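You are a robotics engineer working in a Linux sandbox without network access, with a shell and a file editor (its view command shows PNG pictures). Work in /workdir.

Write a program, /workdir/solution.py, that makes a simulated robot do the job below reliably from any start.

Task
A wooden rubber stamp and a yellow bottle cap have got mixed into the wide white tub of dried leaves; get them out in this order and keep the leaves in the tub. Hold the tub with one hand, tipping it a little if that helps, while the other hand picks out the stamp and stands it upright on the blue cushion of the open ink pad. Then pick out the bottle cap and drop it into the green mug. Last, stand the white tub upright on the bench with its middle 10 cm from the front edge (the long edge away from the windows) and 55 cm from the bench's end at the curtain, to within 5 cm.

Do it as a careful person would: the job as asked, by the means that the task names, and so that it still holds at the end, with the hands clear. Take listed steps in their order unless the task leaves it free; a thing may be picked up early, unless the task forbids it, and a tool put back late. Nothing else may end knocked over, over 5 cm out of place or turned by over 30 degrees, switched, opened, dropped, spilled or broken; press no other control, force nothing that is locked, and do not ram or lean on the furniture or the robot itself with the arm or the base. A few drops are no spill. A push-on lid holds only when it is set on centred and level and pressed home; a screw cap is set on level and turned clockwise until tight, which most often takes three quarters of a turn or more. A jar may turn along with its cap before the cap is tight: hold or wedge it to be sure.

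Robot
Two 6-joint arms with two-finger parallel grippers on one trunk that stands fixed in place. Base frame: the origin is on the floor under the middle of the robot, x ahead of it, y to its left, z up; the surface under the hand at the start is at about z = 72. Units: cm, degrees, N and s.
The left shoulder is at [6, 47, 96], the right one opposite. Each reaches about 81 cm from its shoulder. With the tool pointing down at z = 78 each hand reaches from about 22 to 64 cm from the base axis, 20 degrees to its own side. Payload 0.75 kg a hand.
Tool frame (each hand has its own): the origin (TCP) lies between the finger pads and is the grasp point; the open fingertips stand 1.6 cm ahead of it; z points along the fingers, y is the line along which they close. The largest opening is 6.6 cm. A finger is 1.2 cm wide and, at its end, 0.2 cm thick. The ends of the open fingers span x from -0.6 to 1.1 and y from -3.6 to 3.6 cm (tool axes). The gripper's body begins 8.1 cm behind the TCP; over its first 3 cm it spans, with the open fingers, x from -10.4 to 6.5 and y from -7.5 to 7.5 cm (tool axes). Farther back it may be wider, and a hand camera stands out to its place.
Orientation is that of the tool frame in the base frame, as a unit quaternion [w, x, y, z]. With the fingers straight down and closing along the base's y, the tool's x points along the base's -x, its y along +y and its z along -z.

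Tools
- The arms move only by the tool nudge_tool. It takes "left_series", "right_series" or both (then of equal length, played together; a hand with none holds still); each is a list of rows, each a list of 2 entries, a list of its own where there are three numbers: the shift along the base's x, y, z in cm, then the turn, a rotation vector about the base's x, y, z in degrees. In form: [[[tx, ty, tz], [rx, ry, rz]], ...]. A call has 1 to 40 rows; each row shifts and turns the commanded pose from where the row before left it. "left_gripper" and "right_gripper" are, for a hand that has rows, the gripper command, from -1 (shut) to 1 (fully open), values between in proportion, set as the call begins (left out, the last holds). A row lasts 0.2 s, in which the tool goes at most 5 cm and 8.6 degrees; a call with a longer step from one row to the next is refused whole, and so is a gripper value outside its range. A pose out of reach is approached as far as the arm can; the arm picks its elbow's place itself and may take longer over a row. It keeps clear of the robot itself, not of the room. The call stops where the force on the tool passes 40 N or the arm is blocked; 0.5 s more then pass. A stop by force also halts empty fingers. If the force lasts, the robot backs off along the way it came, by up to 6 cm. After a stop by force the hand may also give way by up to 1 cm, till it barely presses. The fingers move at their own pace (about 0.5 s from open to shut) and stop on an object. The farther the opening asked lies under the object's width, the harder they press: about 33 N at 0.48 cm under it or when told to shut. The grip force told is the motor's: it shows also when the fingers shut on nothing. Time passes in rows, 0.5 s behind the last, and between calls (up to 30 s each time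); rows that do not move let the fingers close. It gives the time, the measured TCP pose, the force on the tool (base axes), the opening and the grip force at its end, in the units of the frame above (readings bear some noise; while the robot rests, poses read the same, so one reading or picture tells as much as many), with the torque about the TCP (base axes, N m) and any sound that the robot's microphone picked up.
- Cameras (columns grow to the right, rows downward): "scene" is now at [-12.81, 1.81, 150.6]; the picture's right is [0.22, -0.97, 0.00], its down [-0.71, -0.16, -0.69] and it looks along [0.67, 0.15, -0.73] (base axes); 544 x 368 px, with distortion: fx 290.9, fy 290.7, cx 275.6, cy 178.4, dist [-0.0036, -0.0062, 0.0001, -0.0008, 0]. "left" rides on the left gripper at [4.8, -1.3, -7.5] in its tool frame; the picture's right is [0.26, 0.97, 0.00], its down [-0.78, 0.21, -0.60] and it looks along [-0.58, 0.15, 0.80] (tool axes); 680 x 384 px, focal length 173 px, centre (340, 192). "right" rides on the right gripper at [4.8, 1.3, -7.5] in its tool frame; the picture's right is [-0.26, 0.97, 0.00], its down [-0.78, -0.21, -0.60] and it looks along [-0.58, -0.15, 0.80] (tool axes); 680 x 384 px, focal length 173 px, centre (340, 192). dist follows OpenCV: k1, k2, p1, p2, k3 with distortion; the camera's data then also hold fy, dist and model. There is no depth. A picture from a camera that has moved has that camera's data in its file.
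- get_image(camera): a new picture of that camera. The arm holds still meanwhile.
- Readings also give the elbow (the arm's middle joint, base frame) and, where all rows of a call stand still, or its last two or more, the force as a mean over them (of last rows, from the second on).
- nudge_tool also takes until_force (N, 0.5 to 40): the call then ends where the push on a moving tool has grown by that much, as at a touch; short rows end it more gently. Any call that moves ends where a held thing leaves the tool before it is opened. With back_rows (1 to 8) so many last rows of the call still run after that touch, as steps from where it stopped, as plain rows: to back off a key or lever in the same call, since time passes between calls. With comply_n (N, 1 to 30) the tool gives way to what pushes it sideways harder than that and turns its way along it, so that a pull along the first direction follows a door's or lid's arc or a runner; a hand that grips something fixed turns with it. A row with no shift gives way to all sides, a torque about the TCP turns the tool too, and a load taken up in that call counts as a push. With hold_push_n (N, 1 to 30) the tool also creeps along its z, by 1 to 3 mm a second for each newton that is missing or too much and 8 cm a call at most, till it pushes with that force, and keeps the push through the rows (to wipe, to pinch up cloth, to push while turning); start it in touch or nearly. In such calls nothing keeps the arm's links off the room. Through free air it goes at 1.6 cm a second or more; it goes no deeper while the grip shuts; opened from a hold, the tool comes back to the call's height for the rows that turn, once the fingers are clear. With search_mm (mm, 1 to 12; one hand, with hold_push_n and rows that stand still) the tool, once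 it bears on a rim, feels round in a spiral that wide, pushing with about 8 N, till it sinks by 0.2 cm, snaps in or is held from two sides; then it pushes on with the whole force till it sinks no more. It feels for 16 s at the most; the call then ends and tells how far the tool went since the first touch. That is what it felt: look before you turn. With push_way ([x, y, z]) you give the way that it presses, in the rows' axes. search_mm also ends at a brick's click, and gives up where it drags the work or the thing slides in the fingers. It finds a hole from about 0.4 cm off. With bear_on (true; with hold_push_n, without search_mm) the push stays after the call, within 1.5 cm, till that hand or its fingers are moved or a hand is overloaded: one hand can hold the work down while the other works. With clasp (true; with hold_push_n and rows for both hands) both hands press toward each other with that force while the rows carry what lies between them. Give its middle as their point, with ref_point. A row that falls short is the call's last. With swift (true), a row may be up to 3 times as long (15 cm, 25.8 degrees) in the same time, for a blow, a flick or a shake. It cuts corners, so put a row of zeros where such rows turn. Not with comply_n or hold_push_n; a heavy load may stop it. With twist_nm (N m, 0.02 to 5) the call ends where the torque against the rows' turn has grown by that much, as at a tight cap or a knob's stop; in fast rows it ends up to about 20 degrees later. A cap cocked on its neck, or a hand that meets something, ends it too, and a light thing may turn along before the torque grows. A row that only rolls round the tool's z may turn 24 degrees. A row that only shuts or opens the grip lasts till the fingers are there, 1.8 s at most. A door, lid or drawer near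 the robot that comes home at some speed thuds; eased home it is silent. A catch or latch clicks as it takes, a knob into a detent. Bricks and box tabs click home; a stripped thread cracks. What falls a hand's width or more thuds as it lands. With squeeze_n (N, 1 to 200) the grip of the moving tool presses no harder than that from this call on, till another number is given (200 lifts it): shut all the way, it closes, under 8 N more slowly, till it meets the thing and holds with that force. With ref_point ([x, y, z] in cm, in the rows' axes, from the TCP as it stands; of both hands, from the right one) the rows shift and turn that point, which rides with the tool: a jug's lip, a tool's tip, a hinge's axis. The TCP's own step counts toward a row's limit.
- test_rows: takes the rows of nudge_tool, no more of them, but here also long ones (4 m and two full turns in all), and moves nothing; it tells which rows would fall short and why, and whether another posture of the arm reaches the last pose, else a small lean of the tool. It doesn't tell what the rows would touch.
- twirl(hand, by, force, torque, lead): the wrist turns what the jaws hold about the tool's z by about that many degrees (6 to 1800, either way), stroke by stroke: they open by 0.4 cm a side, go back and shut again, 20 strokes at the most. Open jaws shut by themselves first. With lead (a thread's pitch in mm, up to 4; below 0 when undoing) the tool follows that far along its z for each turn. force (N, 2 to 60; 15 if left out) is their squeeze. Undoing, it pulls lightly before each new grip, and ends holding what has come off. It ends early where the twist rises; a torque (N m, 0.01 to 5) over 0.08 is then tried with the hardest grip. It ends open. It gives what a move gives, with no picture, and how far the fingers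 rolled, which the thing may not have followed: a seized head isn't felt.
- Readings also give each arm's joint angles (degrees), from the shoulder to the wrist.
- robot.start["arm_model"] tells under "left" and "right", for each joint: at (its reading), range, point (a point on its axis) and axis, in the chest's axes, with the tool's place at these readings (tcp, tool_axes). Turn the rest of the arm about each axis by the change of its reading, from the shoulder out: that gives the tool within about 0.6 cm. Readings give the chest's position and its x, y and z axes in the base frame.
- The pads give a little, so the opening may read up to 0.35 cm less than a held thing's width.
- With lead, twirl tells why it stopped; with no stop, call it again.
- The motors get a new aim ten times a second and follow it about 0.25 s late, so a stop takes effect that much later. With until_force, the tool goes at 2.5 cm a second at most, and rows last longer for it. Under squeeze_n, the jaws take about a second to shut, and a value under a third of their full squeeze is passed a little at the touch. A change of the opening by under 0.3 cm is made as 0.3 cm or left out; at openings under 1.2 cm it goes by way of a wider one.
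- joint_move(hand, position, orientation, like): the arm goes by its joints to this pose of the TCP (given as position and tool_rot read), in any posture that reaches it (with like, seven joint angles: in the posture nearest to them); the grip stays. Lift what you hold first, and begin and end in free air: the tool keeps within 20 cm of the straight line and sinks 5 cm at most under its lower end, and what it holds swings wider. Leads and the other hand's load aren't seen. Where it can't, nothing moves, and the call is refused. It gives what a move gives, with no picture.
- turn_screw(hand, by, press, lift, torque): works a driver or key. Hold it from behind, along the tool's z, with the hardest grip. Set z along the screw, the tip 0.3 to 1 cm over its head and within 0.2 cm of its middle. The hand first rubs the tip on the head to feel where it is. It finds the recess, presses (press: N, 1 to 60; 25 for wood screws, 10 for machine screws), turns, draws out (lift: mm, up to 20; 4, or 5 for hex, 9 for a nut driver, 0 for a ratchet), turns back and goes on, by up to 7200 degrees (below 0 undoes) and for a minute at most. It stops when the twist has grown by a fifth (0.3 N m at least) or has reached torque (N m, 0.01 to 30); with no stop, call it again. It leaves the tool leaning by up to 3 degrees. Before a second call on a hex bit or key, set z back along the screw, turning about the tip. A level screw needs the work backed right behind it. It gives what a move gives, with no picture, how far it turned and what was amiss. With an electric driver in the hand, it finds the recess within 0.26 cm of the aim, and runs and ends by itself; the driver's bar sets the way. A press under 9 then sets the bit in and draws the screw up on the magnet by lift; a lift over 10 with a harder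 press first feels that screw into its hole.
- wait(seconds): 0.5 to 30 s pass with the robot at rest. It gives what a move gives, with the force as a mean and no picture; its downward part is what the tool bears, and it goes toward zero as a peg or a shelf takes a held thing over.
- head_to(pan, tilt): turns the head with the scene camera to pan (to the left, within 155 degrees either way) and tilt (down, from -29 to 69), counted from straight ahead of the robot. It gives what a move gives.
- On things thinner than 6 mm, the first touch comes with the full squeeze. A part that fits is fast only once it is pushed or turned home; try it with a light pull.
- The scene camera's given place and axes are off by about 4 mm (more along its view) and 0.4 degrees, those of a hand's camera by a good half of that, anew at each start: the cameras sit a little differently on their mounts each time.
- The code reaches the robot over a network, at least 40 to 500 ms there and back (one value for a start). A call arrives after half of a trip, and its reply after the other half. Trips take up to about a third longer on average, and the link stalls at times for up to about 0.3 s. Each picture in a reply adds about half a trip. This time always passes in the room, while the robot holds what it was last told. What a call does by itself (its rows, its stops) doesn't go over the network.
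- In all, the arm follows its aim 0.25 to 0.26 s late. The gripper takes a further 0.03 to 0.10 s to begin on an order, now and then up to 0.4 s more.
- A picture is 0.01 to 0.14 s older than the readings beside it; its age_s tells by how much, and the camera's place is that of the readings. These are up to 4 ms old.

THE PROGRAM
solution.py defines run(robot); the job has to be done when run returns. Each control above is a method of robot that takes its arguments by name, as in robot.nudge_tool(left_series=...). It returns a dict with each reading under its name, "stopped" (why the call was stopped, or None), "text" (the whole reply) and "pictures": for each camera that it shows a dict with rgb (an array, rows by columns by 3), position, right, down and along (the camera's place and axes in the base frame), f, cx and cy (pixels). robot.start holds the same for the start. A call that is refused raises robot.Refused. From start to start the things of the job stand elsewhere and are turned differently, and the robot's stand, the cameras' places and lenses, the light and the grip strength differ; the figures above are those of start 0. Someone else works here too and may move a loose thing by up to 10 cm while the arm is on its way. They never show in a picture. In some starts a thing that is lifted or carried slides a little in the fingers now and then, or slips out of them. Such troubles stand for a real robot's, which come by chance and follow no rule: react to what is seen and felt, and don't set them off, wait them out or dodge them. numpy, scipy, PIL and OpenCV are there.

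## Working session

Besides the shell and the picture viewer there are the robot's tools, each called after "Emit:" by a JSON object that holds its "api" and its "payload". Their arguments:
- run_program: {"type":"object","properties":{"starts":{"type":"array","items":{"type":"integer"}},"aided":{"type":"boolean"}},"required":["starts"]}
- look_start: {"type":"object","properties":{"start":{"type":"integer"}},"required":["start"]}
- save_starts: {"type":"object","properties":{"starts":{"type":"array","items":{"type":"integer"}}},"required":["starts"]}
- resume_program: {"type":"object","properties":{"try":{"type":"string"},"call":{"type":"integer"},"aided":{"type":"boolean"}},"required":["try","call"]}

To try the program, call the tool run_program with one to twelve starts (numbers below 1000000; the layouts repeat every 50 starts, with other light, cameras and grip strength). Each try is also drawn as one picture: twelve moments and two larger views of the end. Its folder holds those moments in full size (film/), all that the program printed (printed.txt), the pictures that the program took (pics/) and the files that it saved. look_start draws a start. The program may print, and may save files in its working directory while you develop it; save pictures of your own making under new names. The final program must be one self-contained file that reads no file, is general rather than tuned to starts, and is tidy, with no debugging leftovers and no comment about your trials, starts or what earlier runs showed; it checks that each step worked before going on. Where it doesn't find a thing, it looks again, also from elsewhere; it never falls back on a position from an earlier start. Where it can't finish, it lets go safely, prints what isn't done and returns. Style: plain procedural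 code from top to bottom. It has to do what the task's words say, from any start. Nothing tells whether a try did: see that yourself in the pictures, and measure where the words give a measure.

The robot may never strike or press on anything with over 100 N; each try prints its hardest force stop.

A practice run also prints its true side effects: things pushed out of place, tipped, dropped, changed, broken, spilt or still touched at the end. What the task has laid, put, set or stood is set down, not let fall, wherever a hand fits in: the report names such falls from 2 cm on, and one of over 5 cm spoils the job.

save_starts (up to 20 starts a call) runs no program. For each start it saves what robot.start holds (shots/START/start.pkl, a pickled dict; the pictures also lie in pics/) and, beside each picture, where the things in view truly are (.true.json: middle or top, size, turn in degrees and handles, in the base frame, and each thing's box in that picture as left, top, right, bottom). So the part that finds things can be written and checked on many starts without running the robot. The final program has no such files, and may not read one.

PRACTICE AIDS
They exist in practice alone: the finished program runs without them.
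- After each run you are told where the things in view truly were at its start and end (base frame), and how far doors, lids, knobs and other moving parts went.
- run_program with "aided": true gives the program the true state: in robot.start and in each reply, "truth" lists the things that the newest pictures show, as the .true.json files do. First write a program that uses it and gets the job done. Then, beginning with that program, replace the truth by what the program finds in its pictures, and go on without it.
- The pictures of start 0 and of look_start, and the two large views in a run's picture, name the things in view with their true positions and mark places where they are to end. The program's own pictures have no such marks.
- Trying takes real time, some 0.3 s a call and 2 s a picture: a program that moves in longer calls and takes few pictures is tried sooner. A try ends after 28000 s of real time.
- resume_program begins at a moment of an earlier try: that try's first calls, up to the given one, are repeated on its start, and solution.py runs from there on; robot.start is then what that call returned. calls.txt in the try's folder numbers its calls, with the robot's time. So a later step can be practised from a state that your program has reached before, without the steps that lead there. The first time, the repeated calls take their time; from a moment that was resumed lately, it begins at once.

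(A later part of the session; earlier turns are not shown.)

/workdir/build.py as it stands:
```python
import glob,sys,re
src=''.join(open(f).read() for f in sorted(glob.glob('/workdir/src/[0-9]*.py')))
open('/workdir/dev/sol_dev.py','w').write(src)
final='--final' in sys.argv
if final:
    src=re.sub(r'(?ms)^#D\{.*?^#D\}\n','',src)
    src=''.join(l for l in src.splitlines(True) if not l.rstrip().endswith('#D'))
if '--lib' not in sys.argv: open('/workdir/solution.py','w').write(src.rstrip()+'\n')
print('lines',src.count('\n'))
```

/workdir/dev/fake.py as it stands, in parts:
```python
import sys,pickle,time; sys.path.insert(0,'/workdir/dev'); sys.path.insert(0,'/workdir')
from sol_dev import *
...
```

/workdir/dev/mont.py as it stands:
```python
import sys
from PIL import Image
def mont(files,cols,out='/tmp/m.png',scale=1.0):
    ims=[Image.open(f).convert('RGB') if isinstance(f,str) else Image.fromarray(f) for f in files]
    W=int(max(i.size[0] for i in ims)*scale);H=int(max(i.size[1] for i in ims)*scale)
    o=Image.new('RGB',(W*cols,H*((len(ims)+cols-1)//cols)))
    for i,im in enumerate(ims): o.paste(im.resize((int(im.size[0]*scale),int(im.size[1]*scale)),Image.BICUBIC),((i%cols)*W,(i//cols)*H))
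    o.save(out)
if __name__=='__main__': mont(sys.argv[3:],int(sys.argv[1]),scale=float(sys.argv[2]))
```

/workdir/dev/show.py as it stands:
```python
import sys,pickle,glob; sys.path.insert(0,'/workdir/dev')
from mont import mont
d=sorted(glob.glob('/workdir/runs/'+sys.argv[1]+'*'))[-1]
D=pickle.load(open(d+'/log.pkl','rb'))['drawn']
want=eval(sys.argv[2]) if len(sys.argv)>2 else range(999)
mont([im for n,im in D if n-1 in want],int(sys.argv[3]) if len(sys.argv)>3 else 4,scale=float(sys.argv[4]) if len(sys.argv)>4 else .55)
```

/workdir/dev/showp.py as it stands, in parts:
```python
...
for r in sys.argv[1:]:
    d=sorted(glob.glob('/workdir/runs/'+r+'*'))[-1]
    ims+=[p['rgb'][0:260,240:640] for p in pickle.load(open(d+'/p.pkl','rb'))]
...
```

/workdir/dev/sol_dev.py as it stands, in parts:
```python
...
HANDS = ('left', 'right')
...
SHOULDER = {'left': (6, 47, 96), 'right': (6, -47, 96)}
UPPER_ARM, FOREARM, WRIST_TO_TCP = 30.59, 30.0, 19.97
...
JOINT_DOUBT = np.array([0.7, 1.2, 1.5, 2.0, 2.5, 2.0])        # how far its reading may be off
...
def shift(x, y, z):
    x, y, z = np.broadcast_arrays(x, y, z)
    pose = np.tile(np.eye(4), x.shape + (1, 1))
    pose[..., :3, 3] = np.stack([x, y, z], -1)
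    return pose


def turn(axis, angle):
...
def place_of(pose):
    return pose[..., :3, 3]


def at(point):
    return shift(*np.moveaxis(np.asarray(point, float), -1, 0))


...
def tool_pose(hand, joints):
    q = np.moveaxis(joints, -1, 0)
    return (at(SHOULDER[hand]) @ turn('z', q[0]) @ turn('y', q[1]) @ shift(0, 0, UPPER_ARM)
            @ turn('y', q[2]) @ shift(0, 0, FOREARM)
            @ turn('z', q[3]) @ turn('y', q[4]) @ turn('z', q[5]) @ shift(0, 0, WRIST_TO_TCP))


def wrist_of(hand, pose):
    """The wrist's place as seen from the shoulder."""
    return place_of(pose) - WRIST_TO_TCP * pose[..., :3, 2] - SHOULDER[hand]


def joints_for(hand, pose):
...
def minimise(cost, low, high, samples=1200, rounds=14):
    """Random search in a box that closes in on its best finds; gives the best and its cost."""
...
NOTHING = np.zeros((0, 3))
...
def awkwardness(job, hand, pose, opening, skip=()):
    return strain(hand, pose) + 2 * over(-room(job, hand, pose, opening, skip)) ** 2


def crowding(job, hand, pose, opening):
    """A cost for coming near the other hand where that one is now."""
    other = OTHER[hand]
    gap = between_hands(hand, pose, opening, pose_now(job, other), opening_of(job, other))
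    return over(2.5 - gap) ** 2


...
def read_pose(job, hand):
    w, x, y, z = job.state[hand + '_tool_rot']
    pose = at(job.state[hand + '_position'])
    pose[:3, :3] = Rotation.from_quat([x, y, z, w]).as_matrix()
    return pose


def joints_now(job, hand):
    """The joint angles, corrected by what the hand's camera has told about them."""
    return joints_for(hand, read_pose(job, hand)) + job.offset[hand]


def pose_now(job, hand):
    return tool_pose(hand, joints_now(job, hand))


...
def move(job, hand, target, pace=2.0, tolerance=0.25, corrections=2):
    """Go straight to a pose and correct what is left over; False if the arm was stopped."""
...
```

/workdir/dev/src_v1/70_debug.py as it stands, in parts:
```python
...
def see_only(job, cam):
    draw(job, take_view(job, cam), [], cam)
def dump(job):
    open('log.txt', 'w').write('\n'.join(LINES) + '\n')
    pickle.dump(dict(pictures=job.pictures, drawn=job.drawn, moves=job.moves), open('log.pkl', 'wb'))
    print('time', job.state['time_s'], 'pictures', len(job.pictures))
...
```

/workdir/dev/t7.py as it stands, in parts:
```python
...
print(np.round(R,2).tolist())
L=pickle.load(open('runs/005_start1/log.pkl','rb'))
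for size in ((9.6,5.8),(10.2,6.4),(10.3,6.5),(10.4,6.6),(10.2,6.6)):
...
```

Emit:
{"api": "run_program", "payload": {"starts": [0,1,2,3]}}

```text
start 0: the program crashed; ended at 3 s after 1 calls; force stops 0; side effects: none; picture: runs/014_start0/film.png
truly, at the start (base frame, cm): leaf tub middle [49.6, 1.1, 74.8], turned -90.0 degrees; rubber stamp middle [50.6, 1.3, 76.3], turned -89.0 degrees; pad top [42.1, 23.4, 73.4], turned -171.0 degrees; lid middle [47.3, 1.0, 73.0], turned -90.0 degrees; mug middle [44.0, -31.7, 76.7], turned -92.0 degrees; packing bench top [63.5, -11.0, 72.0], turned -90.0 degrees; ink pad middle [42.6, 19.8, 72.8], turned -171.0 degrees
truly, at the end (base frame, cm): leaf tub middle [49.6, 1.1, 74.8], turned -90.0 degrees; rubber stamp middle [50.6, 1.3, 76.3], turned -89.0 degrees; pad top [42.1, 23.4, 73.4], turned -171.0 degrees; lid middle [47.3, 1.0, 73.0], turned -90.0 degrees; mug middle [44.0, -31.7, 76.7], turned -92.0 degrees; packing bench top [63.5, -11.0, 72.0], turned -90.0 degrees; ink pad middle [42.6, 19.8, 72.8], turned -171.0 degrees
Traceback (most recent call last):
  File "solution.py", line 1262, in run
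    end = find_end(job, find_things(job))
                        ~~~~~~~~~~~^^^^^
  File "solution.py", line 926, in find_things
    park(job, hand)
    ~~~~^^^^^^^^^^^
  File "solution.py", line 822, in park
    travel(job, hand, target)
    ~~~~~~^^^^^^^^^^^^^^^^^^^
  File "solution.py", line 806, in travel
    return play(job, hand, path_for(bend, rows)) and move(job, hand, target, tolerance=0.8, corrections=1)
           ~~~~^^^^^^^^^^^^^^^^^^^^^^^^^^^^^^^^^
  File "solution.py", line 746, in play
    track(job, hand, rows[k:k + 40])  #D
    ^^^^^
NameError: name 'track' is not defined

During handling of the above exception, another exception occurred:

Traceback (most recent call last):
  File "solution.py", line 1271, in run
    dump(job)  #D
    ^^^^
NameError: name 'dump' is not defined

start 1: the program crashed; ended at 4 s after 1 calls; force stops 0; side effects: none; picture: runs/014_start1/film.png
truly, at the start (base frame, cm): leaf tub middle [44.6, -3.9, 74.8], turned -90.0 degrees; rubber stamp middle [45.6, -3.7, 76.3], turned -89.0 degrees; pad top [39.5, 16.0, 73.4], turned -143.0 degrees; lid middle [42.3, -4.0, 73.0], turned -90.0 degrees; mug middle [43.7, -34.4, 76.7], turned -76.0 degrees; packing bench top [58.5, -16.0, 72.0], turned -90.0 degrees; ink pad middle [41.7, 13.1, 72.8], turned -143.0 degrees; crimping iron jaw middle [60.1, 0.7, 73.5], turned to 16.0 degrees (shut 16.0, open 0.0)
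truly, at the end (base frame, cm): leaf tub middle [44.6, -3.9, 74.8], turned -90.0 degrees; rubber stamp middle [45.6, -3.7, 76.3], turned -89.0 degrees; pad top [39.5, 16.0, 73.4], turned -143.0 degrees; lid middle [42.3, -4.0, 73.0], turned -90.0 degrees; mug middle [43.7, -34.4, 76.7], turned -76.0 degrees; packing bench top [58.5, -16.0, 72.0], turned -90.0 degrees; ink pad middle [41.7, 13.1, 72.8], turned -143.0 degrees
truly, parts that move: crimping iron jaw turns from 16 (shut) to 0 (open) degrees: 16 at the start, 16 to 16 on the way, 16 at the end
Traceback (most recent call last):
  File "solution.py", line 1262, in run
    end = find_end(job, find_things(job))
                        ~~~~~~~~~~~^^^^^
  File "solution.py", line 926, in find_things
    park(job, hand)
    ~~~~^^^^^^^^^^^
  File "solution.py", line 822, in park
    travel(job, hand, target)
    ~~~~~~^^^^^^^^^^^^^^^^^^^
  File "solution.py", line 806, in travel
    return play(job, hand, path_for(bend, rows)) and move(job, hand, target, tolerance=0.8, corrections=1)
           ~~~~^^^^^^^^^^^^^^^^^^^^^^^^^^^^^^^^^
  File "solution.py", line 746, in play
    track(job, hand, rows[k:k + 40])  #D
    ^^^^^
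NameError: name 'track' is not defined

During handling of the above exception, another exception occurred:

Traceback (most recent call last):
  File "solution.py", line 1271, in run
    dump(job)  #D
    ^^^^
NameError: name 'dump' is not defined

start 2: the program crashed; ended at 3 s after 1 calls; force stops 0; side effects: none; picture: runs/014_start2/film.png
truly, at the start (base frame, cm): leaf tub middle [39.6, -3.9, 74.8], turned -90.0 degrees; rubber stamp middle [40.6, -3.7, 76.3], turned -89.0 degrees; pad top [29.3, 22.4, 73.4], turned -36.0 degrees; lid middle [37.3, -4.0, 73.0], turned -90.0 degrees; mug middle [37.5, -31.9, 76.7], turned -118.0 degrees; packing bench top [53.5, -16.0, 72.0], turned -90.0 degrees; ink pad middle [31.5, 25.3, 72.8], turned -36.0 degrees; unsealed tea bag middle [54.9, 16.3, 72.5], its own corners [[57.1, 20.3, 72.6], [51.7, 19.6, 72.6], [52.7, 12.7, 72.5], [58.1, 13.4, 72.5]], 100% lying open; crimping iron jaw middle [55.1, 0.7, 73.5], turned to 16.0 degrees (shut 16.0, open 0.0); mini crimping iron middle [58.2, -1.2, 73.5], turned 93.0 degrees
truly, at the end (base frame, cm): leaf tub middle [39.6, -3.9, 74.8], turned -90.0 degrees; rubber stamp middle [40.6, -3.7, 76.3], turned -89.0 degrees; pad top [29.3, 22.4, 73.4], turned -36.0 degrees; lid middle [37.3, -4.0, 73.0], turned -90.0 degrees; mug middle [37.5, -31.9, 76.7], turned -118.0 degrees; packing bench top [53.5, -16.0, 72.0], turned -90.0 degrees; ink pad middle [31.5, 25.3, 72.8], turned -36.0 degrees; unsealed tea bag middle [54.9, 16.3, 72.5], its own corners [[57.1, 20.3, 72.6], [51.7, 19.6, 72.6], [52.7, 12.7, 72.5], [58.1, 13.4, 72.5]], 100% lying open
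truly, parts that move: crimping iron jaw turns from 16 (shut) to 0 (open) degrees: 16 at the start, 16 to 16 on the way, 16 at the end
Traceback (most recent call last):
  File "solution.py", line 1262, in run
    end = find_end(job, find_things(job))
                        ~~~~~~~~~~~^^^^^
  File "solution.py", line 926, in find_things
    park(job, hand)
    ~~~~^^^^^^^^^^^
  File "solution.py", line 822, in park
    travel(job, hand, target)
    ~~~~~~^^^^^^^^^^^^^^^^^^^
  File "solution.py", line 806, in travel
    return play(job, hand, path_for(bend, rows)) and move(job, hand, target, tolerance=0.8, corrections=1)
           ~~~~^^^^^^^^^^^^^^^^^^^^^^^^^^^^^^^^^
  File "solution.py", line 746, in play
    track(job, hand, rows[k:k + 40])  #D
    ^^^^^
NameError: name 'track' is not defined

During handling of the above exception, another exception occurred:

Traceback (most recent call last):
  File "solution.py", line 1271, in run
    dump(job)  #D
    ^^^^
NameError: name 'dump' is not defined

start 3: the program crashed; ended at 3 s after 1 calls; force stops 0; side effects: none; picture: runs/014_start3/film.png
truly, at the start (base frame, cm): leaf tub middle [39.6, 1.1, 74.8], turned -90.0 degrees; rubber stamp middle [40.6, 1.3, 76.3], turned -89.0 degrees; pad top [29.8, 13.9, 73.4], turned -28.0 degrees; lid middle [37.3, 1.0, 73.0], turned -90.0 degrees; mug middle [34.5, -22.6, 76.7], turned -105.0 degrees; packing bench top [53.5, -11.0, 72.0], turned -90.0 degrees; ink pad middle [31.5, 17.1, 72.8], turned -28.0 degrees; unsealed tea bag middle [54.9, 21.3, 72.5], its own corners [[57.1, 25.3, 72.6], [51.7, 24.6, 72.6], [52.7, 17.7, 72.5], [58.1, 18.4, 72.5]], 100% lying open; crimping iron jaw middle [55.1, 5.7, 73.5], turned to 16.0 degrees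 (shut 16.0, open 0.0); mini crimping iron middle [58.2, 3.8, 73.5], turned 93.0 degrees; leaf sack middle [67.7, -25.7, 90.8], turned -90.0 degrees; scale lid middle [65.8, -2.7, 73.9], turned to 180.0 degrees (shut 0.0, open 180.0); pocket scale middle [66.4, 3.3, 73.2], turned -96.0 degrees; plastic plate middle [71.5, 21.0, 73.4], turned -90.0 degrees; plastic spoon middle [71.9, 17.6, 73.0], turned 71.0 degrees
truly, at the end (base frame, cm): leaf tub middle [39.6, 1.1, 74.8], turned -90.0 degrees; rubber stamp middle [40.6, 1.3, 76.3], turned -89.0 degrees; pad top [29.8, 13.9, 73.4], turned -28.0 degrees; lid middle [37.3, 1.0, 73.0], turned -90.0 degrees; mug middle [34.5, -22.6, 76.7], turned -105.0 degrees; packing bench top [53.5, -11.0, 72.0], turned -90.0 degrees; ink pad middle [31.5, 17.1, 72.8], turned -28.0 degrees; crimping iron jaw middle [55.1, 5.7, 73.5], turned to 16.0 degrees (shut 16.0, open 0.0); leaf sack middle [67.7, -25.7, 90.8], turned -90.0 degrees; mini crimping iron middle [58.2, 3.8, 73.5], turned 93.0 degrees; unsealed tea bag middle [54.9, 21.3, 72.5], its own corners [[57.1, 25.3, 72.6], [51.7, 24.6, 72.6], [52.7, 17.7, 72.5], [58.1, 18.4, 72.5]], 100% lying open; scale lid middle [65.8, -2.7, 73.9], turned to 180.0 degrees (shut 0.0, open 180.0)
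truly, parts that move: crimping iron jaw turns from 16 (shut) to 0 (open) degrees: 16 at the start, 16 to 16 on the way, 16 at the end; scale lid turns from 0 (shut) to 180 (open) degrees: 180 at the start, 180 to 180 on the way, 180 at the end
Traceback (most recent call last):
  File "solution.py", line 1262, in run
    end = find_end(job, find_things(job))
                        ~~~~~~~~~~~^^^^^
  File "solution.py", line 926, in find_things
    park(job, hand)
    ~~~~^^^^^^^^^^^
  File "solution.py", line 822, in park
    travel(job, hand, target)
    ~~~~~~^^^^^^^^^^^^^^^^^^^
  File "solution.py", line 806, in travel
    return play(job, hand, path_for(bend, rows)) and move(job, hand, target, tolerance=0.8, corrections=1)
           ~~~~^^^^^^^^^^^^^^^^^^^^^^^^^^^^^^^^^
  File "solution.py", line 746, in play
    track(job, hand, rows[k:k + 40])  #D
    ^^^^^
NameError: name 'track' is not defined

During handling of the above exception, another exception occurred:

Traceback (most recent call last):
  File "solution.py", line 1271, in run
    dump(job)  #D
    ^^^^
NameError: name 'dump' is not defined
```

```bash
cd /workdir && python - <<'E'
s=open('dev/src_v1/70_debug.py').read().replace('def dump(job):','''def track(job, hand, rows):
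    P = job.commanded[hand].copy()
    for t, r in rows:
        P[:3, 3] += t
        P[:3, :3] = Rotation.from_rotvec(r, degrees=True).as_matrix() @ P[:3, :3]
    job.commanded[hand] = read_pose(job, hand) if job.state['stopped'] else P
def dump(job):''')
open('src/70_debug.py','w').write(s)
b=open('build.py').read()
b+='''
import symtable,builtins,ast
top=symtable.symtable(src,'s','exec'); defined={s.get_name() for s in top.get_symbols() if s.is_assigned() or s.is_imported() or s.is_namespace()}|set(dir(builtins))
used=set()
def walk(t):
    for s in t.get_symbols():
        if s.is_referenced() and (s.is_global() or t is top):
            used.add(s.get_name())
            if s.get_name() not in defined: print('UNDEFINED',s.get_name(),'in',t.get_name())
    for c in t.get_children(): walk(c)
walk(top)
print('unused:',sorted(defined-used-set(dir(builtins))-{'run'}))
if final: print('long lines',[i+1 for i,l in enumerate(src.splitlines()) if len(l)>110])
'''
open('build.py','w').write(b)
E
python build.py; rm -rf runs/014*
```

```text
lines 1308
unused: []
```

Emit:
{"api": "run_program", "payload": {"starts": [1,2,3]}}

```text
start 1: the program ran to its end; ended at 318 s after 175 calls; force stops 0; side effects: none; picture: runs/015_start1/film.png
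truly, at the start (base frame, cm): leaf tub middle [44.6, -3.9, 74.8], turned -90.0 degrees; rubber stamp middle [45.6, -3.7, 76.3], turned -89.0 degrees; pad top [39.5, 16.0, 73.4], turned -143.0 degrees; lid middle [42.3, -4.0, 73.0], turned -90.0 degrees; mug middle [43.7, -34.4, 76.7], turned -76.0 degrees; packing bench top [58.5, -16.0, 72.0], turned -90.0 degrees; ink pad middle [41.7, 13.1, 72.8], turned -143.0 degrees; crimping iron jaw middle [60.1, 0.7, 73.5], turned to 16.0 degrees (shut 16.0, open 0.0)
truly, at the end (base frame, cm): leaf tub middle [34.2, -4.9, 74.8], turned 147.0 degrees; rubber stamp middle [39.8, 16.1, 77.3], turned -137.0 degrees; pad top [39.6, 16.0, 73.4], turned -142.0 degrees; mug middle [43.7, -34.4, 76.7], turned -76.0 degrees; packing bench top [58.5, -16.0, 72.0], turned -90.0 degrees; ink pad middle [41.8, 13.2, 72.8], turned -142.0 degrees; crimping iron cord middle [65.3, -44.0, 72.9]; leaf sack middle [72.7, -30.7, 90.8], turned -90.0 degrees; unsealed tea bag middle [59.9, 16.3, 72.5], its own corners [[62.1, 20.3, 72.6], [56.7, 19.6, 72.6], [57.7, 12.7, 72.5], [63.1, 13.4, 72.5]], 100% lying open
truly, parts that move: crimping iron jaw turns from 16 (shut) to 0 (open) degrees: 16 at the start, 16 to 16 on the way, 16 at the end; scale lid turns from 0 (shut) to 180 (open) degrees: 180 at the start, 180 to 180 on the way, 180 at the end; scale power key slides from 0 (shut) to 2 (open) mm: -0 at the start, -0 to -0 on the way, -0 at the end; scale tare key slides from 0 (shut) to 2 (open) mm: -0 at the start, -0 to -0 on the way, -0 at the end; crimping iron switch slides from 0 (shut) to 7 (open) mm: 7 at the start, 7 to 7 on the way, 7 at the end
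time 317.4 pictures 50

start 2: the program ran to its end; ended at 311 s after 177 calls; force stops 0; side effects: none; picture: runs/015_start2/film.png
truly, at the start (base frame, cm): leaf tub middle [39.6, -3.9, 74.8], turned -90.0 degrees; rubber stamp middle [40.6, -3.7, 76.3], turned -89.0 degrees; pad top [29.3, 22.4, 73.4], turned -36.0 degrees; lid middle [37.3, -4.0, 73.0], turned -90.0 degrees; mug middle [37.5, -31.9, 76.7], turned -118.0 degrees; packing bench top [53.5, -16.0, 72.0], turned -90.0 degrees; ink pad middle [31.5, 25.3, 72.8], turned -36.0 degrees; unsealed tea bag middle [54.9, 16.3, 72.5], its own corners [[57.1, 20.3, 72.6], [51.7, 19.6, 72.6], [52.7, 12.7, 72.5], [58.1, 13.4, 72.5]], 100% lying open; crimping iron jaw middle [55.1, 0.7, 73.5], turned to 16.0 degrees (shut 16.0, open 0.0); mini crimping iron middle [58.2, -1.2, 73.5], turned 93.0 degrees
truly, at the end (base frame, cm): leaf tub middle [28.3, -5.5, 74.8], turned -169.0 degrees; rubber stamp middle [29.4, 22.2, 77.3], turned -28.0 degrees; pad top [29.4, 22.4, 73.4], turned -36.0 degrees; lid middle [38.2, -28.8, 73.3], turned -115.0 degrees; mug middle [37.5, -31.9, 76.7], turned -118.0 degrees; packing bench top [53.5, -16.0, 72.0], turned -90.0 degrees; ink pad middle [31.5, 25.3, 72.8], turned -36.0 degrees; leaf sack middle [67.7, -30.7, 90.8], turned -90.0 degrees; crimping iron cord middle [60.3, -44.0, 72.9]; unsealed tea bag middle [54.9, 16.3, 72.5], its own corners [[57.1, 20.3, 72.6], [51.7, 19.6, 72.6], [52.7, 12.7, 72.5], [58.1, 13.4, 72.5]], 100% lying open
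truly, parts that move: crimping iron jaw turns from 16 (shut) to 0 (open) degrees: 16 at the start, 16 to 16 on the way, 16 at the end; scale lid turns from 0 (shut) to 180 (open) degrees: 180 at the start, 180 to 180 on the way, 180 at the end; scale power key slides from 0 (shut) to 2 (open) mm: -0 at the start, -0 to -0 on the way, -0 at the end; scale tare key slides from 0 (shut) to 2 (open) mm: -0 at the start, -0 to -0 on the way, -0 at the end; crimping iron switch slides from 0 (shut) to 7 (open) mm: 7 at the start, 7 to 7 on the way, 7 at the end
time 310.8 pictures 55

start 3: the program ran to its end; ended at 236 s after 146 calls; force stops 0; side effects: none; picture: runs/015_start3/film.png
truly, at the start (base frame, cm): leaf tub middle [39.6, 1.1, 74.8], turned -90.0 degrees; rubber stamp middle [40.6, 1.3, 76.3], turned -89.0 degrees; pad top [29.8, 13.9, 73.4], turned -28.0 degrees; lid middle [37.3, 1.0, 73.0], turned -90.0 degrees; mug middle [34.5, -22.6, 76.7], turned -105.0 degrees; packing bench top [53.5, -11.0, 72.0], turned -90.0 degrees; ink pad middle [31.5, 17.1, 72.8], turned -28.0 degrees; unsealed tea bag middle [54.9, 21.3, 72.5], its own corners [[57.1, 25.3, 72.6], [51.7, 24.6, 72.6], [52.7, 17.7, 72.5], [58.1, 18.4, 72.5]], 100% lying open; crimping iron jaw middle [55.1, 5.7, 73.5], turned to 16.0 degrees (shut 16.0, open 0.0); mini crimping iron middle [58.2, 3.8, 73.5], turned 93.0 degrees; leaf sack middle [67.7, -25.7, 90.8], turned -90.0 degrees; scale lid middle [65.8, -2.7, 73.9], turned to 180.0 degrees (shut 0.0, open 180.0); pocket scale middle [66.4, 3.3, 73.2], turned -96.0 degrees; plastic plate middle [71.5, 21.0, 73.4], turned -90.0 degrees; plastic spoon middle [71.9, 17.6, 73.0], turned 71.0 degrees
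truly, at the end (base frame, cm): leaf tub middle [30.1, -0.4, 74.8], turned -175.0 degrees; rubber stamp middle [29.5, 14.1, 77.3], turned 158.0 degrees; pad top [29.8, 13.9, 73.4], turned -28.0 degrees; mug middle [34.5, -22.6, 76.7], turned -105.0 degrees; packing bench top [53.5, -11.0, 72.0], turned -90.0 degrees; ink pad middle [31.5, 17.1, 72.8], turned -28.0 degrees; crimping iron cord middle [60.3, -39.0, 72.9]; unsealed tea bag middle [54.9, 21.3, 72.5], its own corners [[57.1, 25.3, 72.6], [51.7, 24.6, 72.6], [52.7, 17.7, 72.5], [58.1, 18.4, 72.5]], 100% lying open; leaf sack middle [67.7, -25.7, 90.8], turned -90.0 degrees
truly, parts that move: crimping iron jaw turns from 16 (shut) to 0 (open) degrees: 16 at the start, 16 to 16 on the way, 16 at the end; scale lid turns from 0 (shut) to 180 (open) degrees: 180 at the start, 180 to 180 on the way, 180 at the end; scale power key slides from 0 (shut) to 2 (open) mm: -0 at the start, -0 to -0 on the way, -0 at the end; scale tare key slides from 0 (shut) to 2 (open) mm: -0 at the start, -0 to -0 on the way, -0 at the end; crimping iron switch slides from 0 (shut) to 7 (open) mm: 7 at the start, 7 to 7 on the way, 7 at the end
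time 236.2 pictures 44
```

```bash
cd /workdir && grep -v "learn\|survey\|   move\|fingers.*2.80 ->" runs/015_start2/log.txt | cut -c1-170; for s in 1 3; do echo == $s; grep  "RESULT\|STOP\|LOST\|front\|plan\|carry\|gap\|in hand\| 0 ->" runs/015_start$s/log.txt | cut -c1-150; done
```

```text
  7.8 end 49.2 16
 16.1    see left tub pic 1 [0.40 -0.97 0.21] share 0.93
 16.1 front 18.3 47
 18.7    see left tub pic 2 [-0.11 -0.15 0.04] share 0.97
 18.7    upright stamp [40.6 -4.10 78.6] from spot [1.13 0.13] -88.6 share 0.98 score 847.8
 18.7 plan stamp 2.38 [6.44 36.6 36.3 0.60 -3.92 -153.5 -50.3 0.61 0.00 0.00]
 18.7 plan moved stamp 0.82 [-57.1 38.8 3.48 0.20 -4.90 -108.2 40.8 0.51 -6.74 10.0]
 18.7 carry hand=left grip=[136.0 -1.87 0.01] end=[32.7 5.78] yaw=0.01 bow=0.01 price=0.00
 33.7    see left tub pic 4 [-0.31 0.53 -0.17] share 0.88
 37.4    see left tub pic 5 [-0.04 -0.01 -0.11] share 0.61
 40.7    fingers left 0 -> 0.22 30.2 None
 50.2    width 0.22
 62.6    see left tub pic 8 [0.25 0.26 0.11] share 1.00
 62.6    upright stamp [33.9 5.86 78.6] from spot [1.08 -0.02] -87.8 share 0.78 score 524.4
 62.6 plan stamp 0.64 [-59.5 37.4 1.70 0.23 -1.36 -108.8 40.6 0.66 0.00 0.00]
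 78.6    see right tub pic 10 [0.61 -0.88 -0.62] share 0.74
 82.3    see right tub pic 11 [0.12 0.08 0.03] share 0.46
 85.6    fingers right 0 -> 0.35 29.5 None
 87.1    fingers left 6.60 -> 6.60 0.10 None
 93.8    see left tub pic 13 [-0.28 -0.16 0.08] share 0.92
 93.8    refit stamp [-0.42 -0.37 -0.14] -18.3 share 0.65
 98.3    see left tub pic 14 [-0.15 0.06 -0.15] share 0.64
 98.3    refit stamp [-0.33 0.03 -0.09] -9.20 share 0.65
100.7    gap -0.03
102.2    fingers left 0 -> 2.50 30.2 None
104.6    in hand [0.40 0.29 -1.00] [-10.7 6.06 -10.1] 0.75 width 2.48
104.6    bend left [2.36 -2.51 -1.02 -0.13 -1.64 0.22] 0.01
112.2    see left pad pic 17 [0.40 -0.18 -0.02] share 0.46
112.2    see left pad pic 17 [0.41 -0.16 -0.01] share 0.46
115.0    see left pad pic 19 [0.48 -0.21 0.47] share 0.29
115.0    see left pad pic 19 [-1.78 5.69 -0.96] share 0.14
117.9    see left pad pic 21 [0.45 -0.14 0.02] share 0.46
117.9    see left pad pic 21 [0.44 -0.14 -0.00] share 0.46
120.7    see left pad pic 23 [0.53 -0.11 0.36] share 0.29
120.7    see left pad pic 23 [0.60 0.19 0.54] share 0.21
125.2    in hand [0.36 0.27 -0.93] [-12.0 3.66 -11.4] 0.72 width 2.50
129.3    in hand [-0.27 0.24 0.31] [1.08 4.85 -1.82] 0.61 width 2.50
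131.0    fingers left 6.60 -> 6.56 0.10 None
135.8    see left pad pic 27 [0.11 -0.39 -0.04] share 0.88
135.8    upright stamp [28.7 20.6 79.6] from spot [-0.62 -0.97] 79.7 share 0.64 score 350.3
135.8 RESULT stamp [0.08 -1.15 6.20] -63.5 0.64
159.4    see right tub pic 29 [-0.10 0.52 0.16] share 0.92
159.4    upright cap [31.2 6.35 73.7] from spot [-1.92 0.23] 0.00 share 0.92 score 348.4
159.4 plan cap 14.2 [-40.0 34.0 0.67 -29.2 38.0 0.69 0.00 0.00 0.00]
159.4 plan moved cap 0.77 [6.18 22.7 0.90 -8.92 -53.0 0.50 2.59 -9.02 -66.3]
159.4 carry hand=right grip=[-77.9 0.09 0.68] end=[35.7 -2.90] yaw=-66.4 bow=-0.05 price=0.00
168.0    see right tub pic 31 [-0.26 -0.07 -0.04] share 0.85
171.5    see right tub pic 32 [-0.03 0.06 -0.01] share 0.74
174.8    fingers right 0 -> 0.22 30.1 None
186.6    width 0.23
202.0    see right tub pic 36 [0.15 -0.18 0.06] share 0.90
202.0    upright cap [35.9 -1.81 73.7] from spot [0.15 1.12] 0.00 share 0.92 score 330.0
202.0 plan cap 1.50 [-0.02 20.4 0.97 49.0 47.2 0.99 0.00 0.00 0.00]
219.9    see left tub pic 38 [-0.19 -0.42 0.38] share 0.99
222.5    see left tub pic 39 [-0.08 -0.09 -0.01] share 0.88
225.9    fingers left 0 -> 0.55 29.9 None
227.2    fingers right 4.20 -> 4.22 0.10 None
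233.3    see right tub pic 41 [-0.26 -1.27 0.11] share 0.65
233.3    refit cap [0.22 -1.47 0.07] 0.00 share 0.90
236.4    see right tub pic 42 [-0.17 0.05 -0.10] share 0.51
236.4    refit cap [-0.12 0.02 0.01] 0.00 share 0.89
241.3    gap 1.32
243.1    fingers right 0 -> 3.06 14.5 None
249.1    see right mug pic 45 [1.24 -0.81 0.06] share 0.93
254.6    fingers right 4.60 -> 4.57 0.00 None
268.4    see right mug pic 47 [-0.03 0.14 0.08] share 0.97
268.4 RESULT cap in mug 0.50
276.7 RESULT tub [6.93 1.83] goal [28.3 -5.82]
276.7 carry hand=left grip=[-175.1 0.04 0.46] end=[28.3 -5.82] yaw=-0.21 bow=0.02 price=0.00
286.8    see left tub pic 50 [0.04 -0.04 -0.11] share 0.83
289.5    see left tub pic 51 [-0.01 -0.05 -0.03] share 0.72
292.7    fingers left 0 -> 0.20 29.8 None
300.5    width 0.22
310.8 RESULT tub [0.03 -0.01] goal [28.3 -5.82]
== 1
 17.1 front 24.0 42
 21.6 plan stamp 1.80 [10.6 39.7 19.7 0.44 0.58 -134.8 -39.3 0.97 0.00 0.00]
 21.6 plan moved stamp 0.98 [-46.0 28.4 -3.49 0.28 1.79 -164.3 -49.7 0.72 -9.46 7.11]
 21.6 carry hand=right grip=[-102.7 0.46 0.99] end=[35.0 3.64] yaw=-0.05 bow=0.81 price=0.00
 47.2    fingers right 0 -> 0.23 33.4 None
 71.0 plan stamp 0.82 [-39.7 29.5 -1.65 0.07 0.99 -160.1 -44.8 0.73 0.00 0.00]
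 92.9    fingers right 0 -> 0.49 32.4 None
105.1    gap 1.71
106.6    fingers left 0 -> 2.58 32.8 None
110.1    in hand [0.15 -0.10 -0.07] [-0.78 7.92 -2.99] 0.72 width 2.58
124.4    in hand [0.04 -0.13 0.09] [1.21 8.15 -3.20] 0.71 width 2.58
127.9    in hand [-0.00 -0.10 0.03] [0.11 3.57 -0.50] 0.59 width 2.58
134.7 RESULT stamp [0.05 -0.51 6.20] -78.1 0.61
159.5 plan cap 3.11 [-176.8 23.0 0.60 -103.8 43.4 0.78 0.00 0.00 0.00]
159.5 plan moved cap 2.30 [-28.6 27.4 0.92 -53.2 -48.3 0.41 6.93 -10.6 -116.8]
159.5 carry hand=right grip=[-75.5 0.32 0.22] end=[41.7 -6.11] yaw=-116.9 bow=-0.20 price=0.00
181.9    fingers right 0 -> 0.23 32.9 None
213.2 plan cap 1.77 [0.00 19.3 0.75 49.0 49.1 0.59 0.00 0.00 0.00]
213.2 plan moved cap 1.80 [-30.7 26.2 0.88 -42.7 -47.6 0.41 0.18 -0.66 9.00]
239.6    fingers left 0 -> 0.42 33.0 None
252.0    gap 0.04
253.8    fingers right 0 -> 3.08 12.4 None
280.2 RESULT cap in mug 0.55
286.8 RESULT tub [7.47 -2.40] goal [34.0 -4.28]
286.8 carry hand=right grip=[-2.54 0.02 0.54] end=[34.0 -4.28] yaw=-0.10 bow=-0.00 price=0.00
300.5    fingers right 0 -> 0.38 32.9 None
317.4 RESULT tub [0.12 0.08] goal [34.0 -4.28]
== 3
 13.7 front 18.9 38
 15.3 plan stamp 1.77 [0.28 33.8 -7.89 0.73 5.66 -129.7 -39.1 0.61 0.00 0.00]
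 15.3 plan moved stamp 1.50 [-54.6 17.5 3.63 0.08 1.13 -95.1 49.2 0.06 -1.05 4.54]
 36.7    fingers right 0 -> 0.35 22.5 None
 47.5    gap 0.69
 49.0    fingers left 0 -> 2.62 22.0 None
 51.3    in hand [0.30 0.09 -0.42] [1.90 -0.12 1.59] 0.76 width 2.62
 66.7    in hand [0.44 0.12 -0.56] [-1.44 2.45 1.40] 0.78 width 2.58
 69.2    in hand [-0.08 0.09 0.15] [0.66 4.07 -1.72] 0.71 width 2.59
 76.1 RESULT stamp [-0.60 -0.07 6.20] 4.81 0.68
100.2 plan cap 28.9 [-40.0 0.00 0.59 -45.0 55.1 0.22 0.00 0.00 0.00]
100.2 plan moved cap 0.94 [8.85 22.8 0.96 -8.42 -54.8 0.35 -3.06 -5.30 -89.5]
100.2 carry hand=right grip=[-105.9 0.14 0.15] end=[36.7 -3.92] yaw=-89.5 bow=0.02 price=0.00
118.2    fingers right 0 -> 0.22 21.9 None
144.2 plan cap 1.26 [11.8 19.2 0.54 -5.08 -55.0 0.47 0.00 0.00 0.00]
164.3    fingers left 0 -> 0.38 22.3 None
176.8    gap 1.00
178.5    fingers right 0 -> 3.10 13.2 None
199.9 RESULT cap in mug 0.62
205.7 RESULT tub [8.35 -3.69] goal [28.9 -0.17]
205.7 carry hand=right grip=[18.4 0.03 0.65] end=[28.9 -0.16] yaw=-0.20 bow=-0.01 price=0.00
219.7    fingers right 0 -> 0.22 21.6 None
236.2 RESULT tub [0.26 0.14] goal [28.9 -0.17]
```

```bash
cd /workdir && python dev/show.py 015_start2 "[8,10,11,12,13,14,15,16,17,19,25,26,27,41,42,43]" 4 0.6
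```

```text
(no output)
```

View /tmp/m.png

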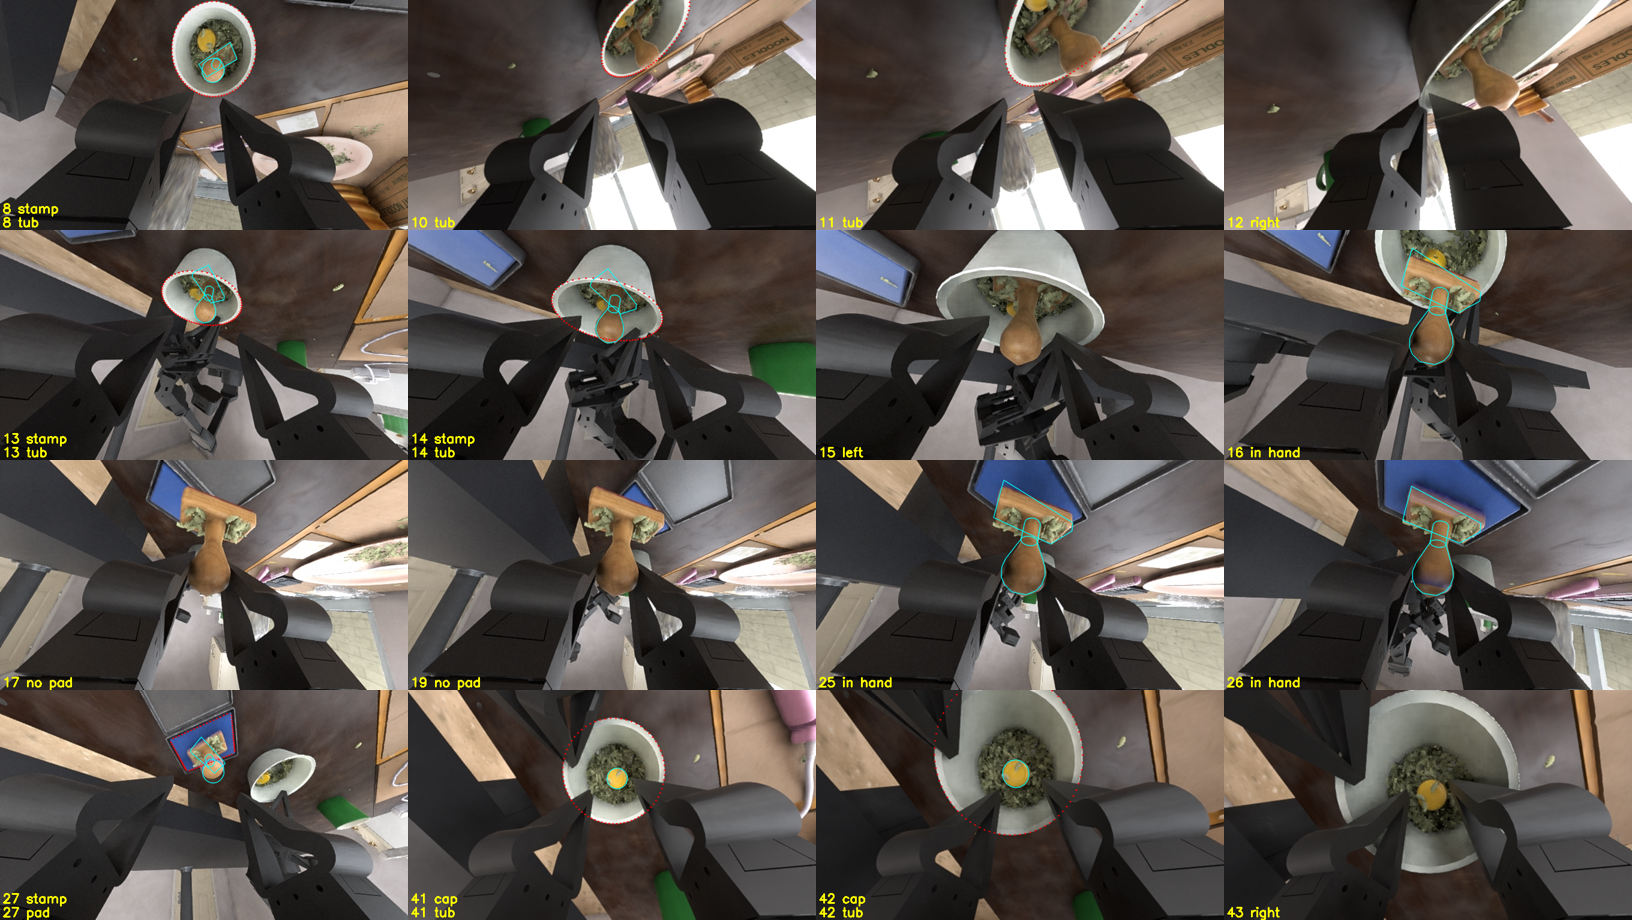

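```bash
cd /workdir && grep -n "get_image" runs/015_start2/calls.txt | sed -n 15,19p | cut -c1-150; python build.py --lib; cat > dev/probe_tip.py <<'E'

def run(robot):
    job = SimpleNamespace(robot=robot, state=robot.start, holder='right', grip=None,
                          tub=None, pad=None, mug=None, stamp=None, cap=None, front=18.3, goal=None,
                          load={hand: NOTHING for hand in HANDS},
                          offset={hand: np.zeros(6) for hand in HANDS},
                          lag={hand: np.zeros(6) for hand in HANDS},
                          spread={hand: np.diag(JOINT_DOUBT ** 2) for hand in HANDS})
    job.state = robot.wait(seconds=0.5)
    job.learnt_at = {hand: joints_now(job, hand) for hand in HANDS}
    job.pictures, job.drawn, job.moves = [], [], []
    job.commanded = {hand: read_pose(job, hand) for hand in HANDS}
    hand = 'left'
    tool = pose_now(job, hand)
    pivot = place_of(tool) - (0, 0, 4.8)
    job.tub = shift(pivot[0] - 0.7, pivot[1], 77.6)
    def pose_for(direction, yaw, angle, up=1.0):
        return at(pivot + (0, 0, up)) @ turn('z', direction) @ turn('y', angle) @ turn('z', yaw - direction) @ at(-pivot) @ tool
    def cost(direction, yaw):
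        total = (yaw / 100) ** 2
        for s in (0.5, 1):
            pose = pose_for(direction, yaw * s, 70 * s)
            total = total + awkwardness(job, hand, pose, 2.6) + crowding(job, hand, pose, 2.6)
        return total
    best, price = minimise(cost, (-180, -90), (180, 90))
    print(best, price, joints_now(job, hand), joints_for(hand, pose_for(*best, 70)))
    see_only(job, hand)
    for angle in (25, 35, 45, 55, 62, 70, 35, 0):
        move(job, hand, pose_for(best[0], best[1] * angle / 70, angle), pace=1.5, corrections=0)
        see_only(job, hand)
    dump(job)
E
cat dev/sol_dev.py dev/probe_tip.py > solution.py
```

```text
51:51 98.5 s get_image
53:53 100.8 s get_image
56:56 104.8 s get_image
60:60 112.3 s get_image
61:61 112.9 s get_image
lines 1308
unused: []
```

Emit:
{"api": "resume_program", "payload": {"try": "015_start2", "call": 56}}

```text
start 2: the program ran to its end; ended at 132 s after 18 calls; force stops 0; side effects: stamp is still touched; leaf tub is still touched; picture: runs/016_start2/film.png
truly, at the start (base frame, cm): leaf tub middle [39.6, -3.9, 74.8], turned -90.0 degrees; rubber stamp middle [40.6, -3.7, 76.3], turned -89.0 degrees; pad top [29.3, 22.4, 73.4], turned -36.0 degrees; lid middle [37.3, -4.0, 73.0], turned -90.0 degrees; mug middle [37.5, -31.9, 76.7], turned -118.0 degrees; packing bench top [53.5, -16.0, 72.0], turned -90.0 degrees; ink pad middle [31.5, 25.3, 72.8], turned -36.0 degrees; unsealed tea bag middle [54.9, 16.3, 72.5], its own corners [[57.1, 20.3, 72.6], [51.7, 19.6, 72.6], [52.7, 12.7, 72.5], [58.1, 13.4, 72.5]], 100% lying open; crimping iron jaw middle [55.1, 0.7, 73.5], turned to 16.0 degrees (shut 16.0, open 0.0); mini crimping iron middle [58.2, -1.2, 73.5], turned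 93.0 degrees
truly, at the end (base frame, cm): leaf tub middle [33.0, 6.4, 74.8], turned -92.0 degrees; rubber stamp middle [34.3, 5.8, 84.1], turned -91.0 degrees; pad top [29.3, 22.4, 73.4], turned -36.0 degrees; lid middle [31.5, 6.8, 73.3], turned -68.0 degrees; mug middle [37.5, -31.9, 76.7], turned -118.0 degrees; packing bench top [53.5, -16.0, 72.0], turned -90.0 degrees; ink pad middle [31.5, 25.3, 72.8], turned -36.0 degrees; crimping iron jaw middle [55.1, 0.7, 73.5], turned to 16.0 degrees (shut 16.0, open 0.0); unsealed tea bag middle [54.9, 16.3, 72.5], its own corners [[57.1, 20.3, 72.6], [51.7, 19.6, 72.6], [52.7, 12.7, 72.5], [58.1, 13.4, 72.5]], 100% lying open; mini crimping iron middle [58.2, -1.2, 73.5], turned 93.0 degrees; pocket scale middle [66.4, -1.7, 73.2], turned -96.0 degrees; scale lid middle [65.8, -7.7, 73.9], turned to 180.0 degrees (shut 0.0, open 180.0); plastic plate middle [71.5, 16.0, 73.4], turned -90.0 degrees; plastic spoon middle [71.9, 12.6, 73.0], turned 71.0 degrees
truly, parts that move: crimping iron jaw turns from 16 (shut) to 0 (open) degrees: 16 at the start, 16 to 16 on the way, 16 at the end; scale lid turns from 0 (shut) to 180 (open) degrees: 180 at the start, 180 to 180 on the way, 180 at the end; crimping iron switch slides from 0 (shut) to 7 (open) mm: 7 at the start, 7 to 7 on the way, 7 at the end; scale tare key slides from 0 (shut) to 2 (open) mm: -0 at the start, -0 to -0 on the way, -0 at the end
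[42.25032356 90.        ] 3.805296046312548 [-46.427093    63.87663196  44.41056592 -28.37203833  95.43310982
 133.02262046] [ -28.57075159   67.66203479   86.08305348 -100.12524074   88.74510735
  106.88212882]
time 131.7 pictures 9
```

```bash
cd /workdir && python dev/show.py 016 "range(9)" 3 0.8
```

```text
(no output)
```

View /tmp/m.png

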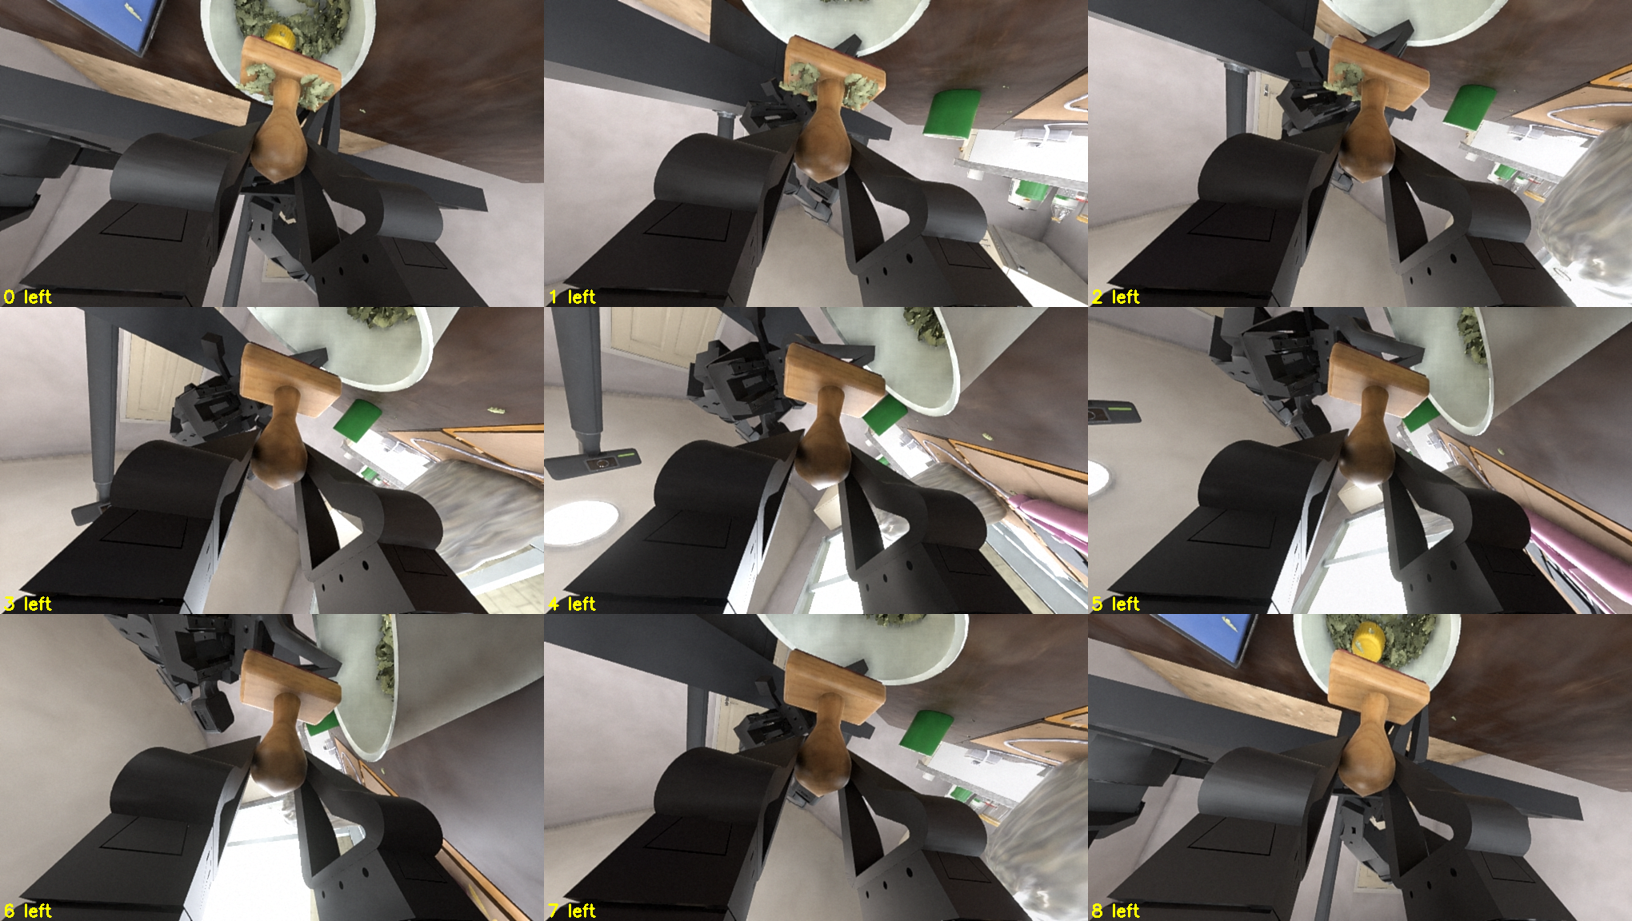

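```bash
cd /workdir && cat > dev/fric.py <<'E'
import sys,pickle,glob; sys.path.insert(0,'/workdir/dev')
from sol_dev import *
np.set_printoptions(precision=2,suppress=True,linewidth=200)
import matplotlib; matplotlib.use('Agg'); import matplotlib.pyplot as plt
fig,ax=plt.subplots(3,3,figsize=(15,10))
for c,d in enumerate(sorted(glob.glob('/workdir/runs/'+sys.argv[1]+'*'))[:3]):
    M=pickle.load(open(d+'/log.pkl','rb'))['moves']
    for hand,mk in (('left','o'),('right','x')):
        prev=None;R=[]
        for h,cmd,meas,plan,l0,l1,n in M:
            if h!=hand: continue
            if prev is not None:
                P=tool_pose(h,meas); w=wrist_of(h,P); mid=place_of(P)-SHOULDER[h]-10*P[:3,2]
                r=np.hypot(*mid[:2]); re=r-UPPER_ARM*np.sin(np.radians(meas[1]))
                R.append(np.r_[r,re,meas-prev,cmd-meas,l1])
            prev=meas
        R=np.array(R)
        for j in range(3):
            moved=abs(R[:,2+j])>0.3
            ax[j,c].scatter(R[moved,1 if j==2 else 0],R[moved,8+j],c=np.where(R[moved,14+j]>0.9,'r',np.where(R[moved,14+j]<-0.9,'b','g')),marker=mk); ax[j,c].grid(True)
plt.tight_layout(); plt.savefig('/tmp/m.png',dpi=85)
E
python dev/fric.py 015
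```

```text
Traceback (most recent call last):
  File "/workdir/dev/fric.py", line 4, in <module>
    import matplotlib; matplotlib.use('Agg'); import matplotlib.pyplot as plt
    ^^^^^^^^^^^^^^^^^
ModuleNotFoundError: No module named 'matplotlib'
```

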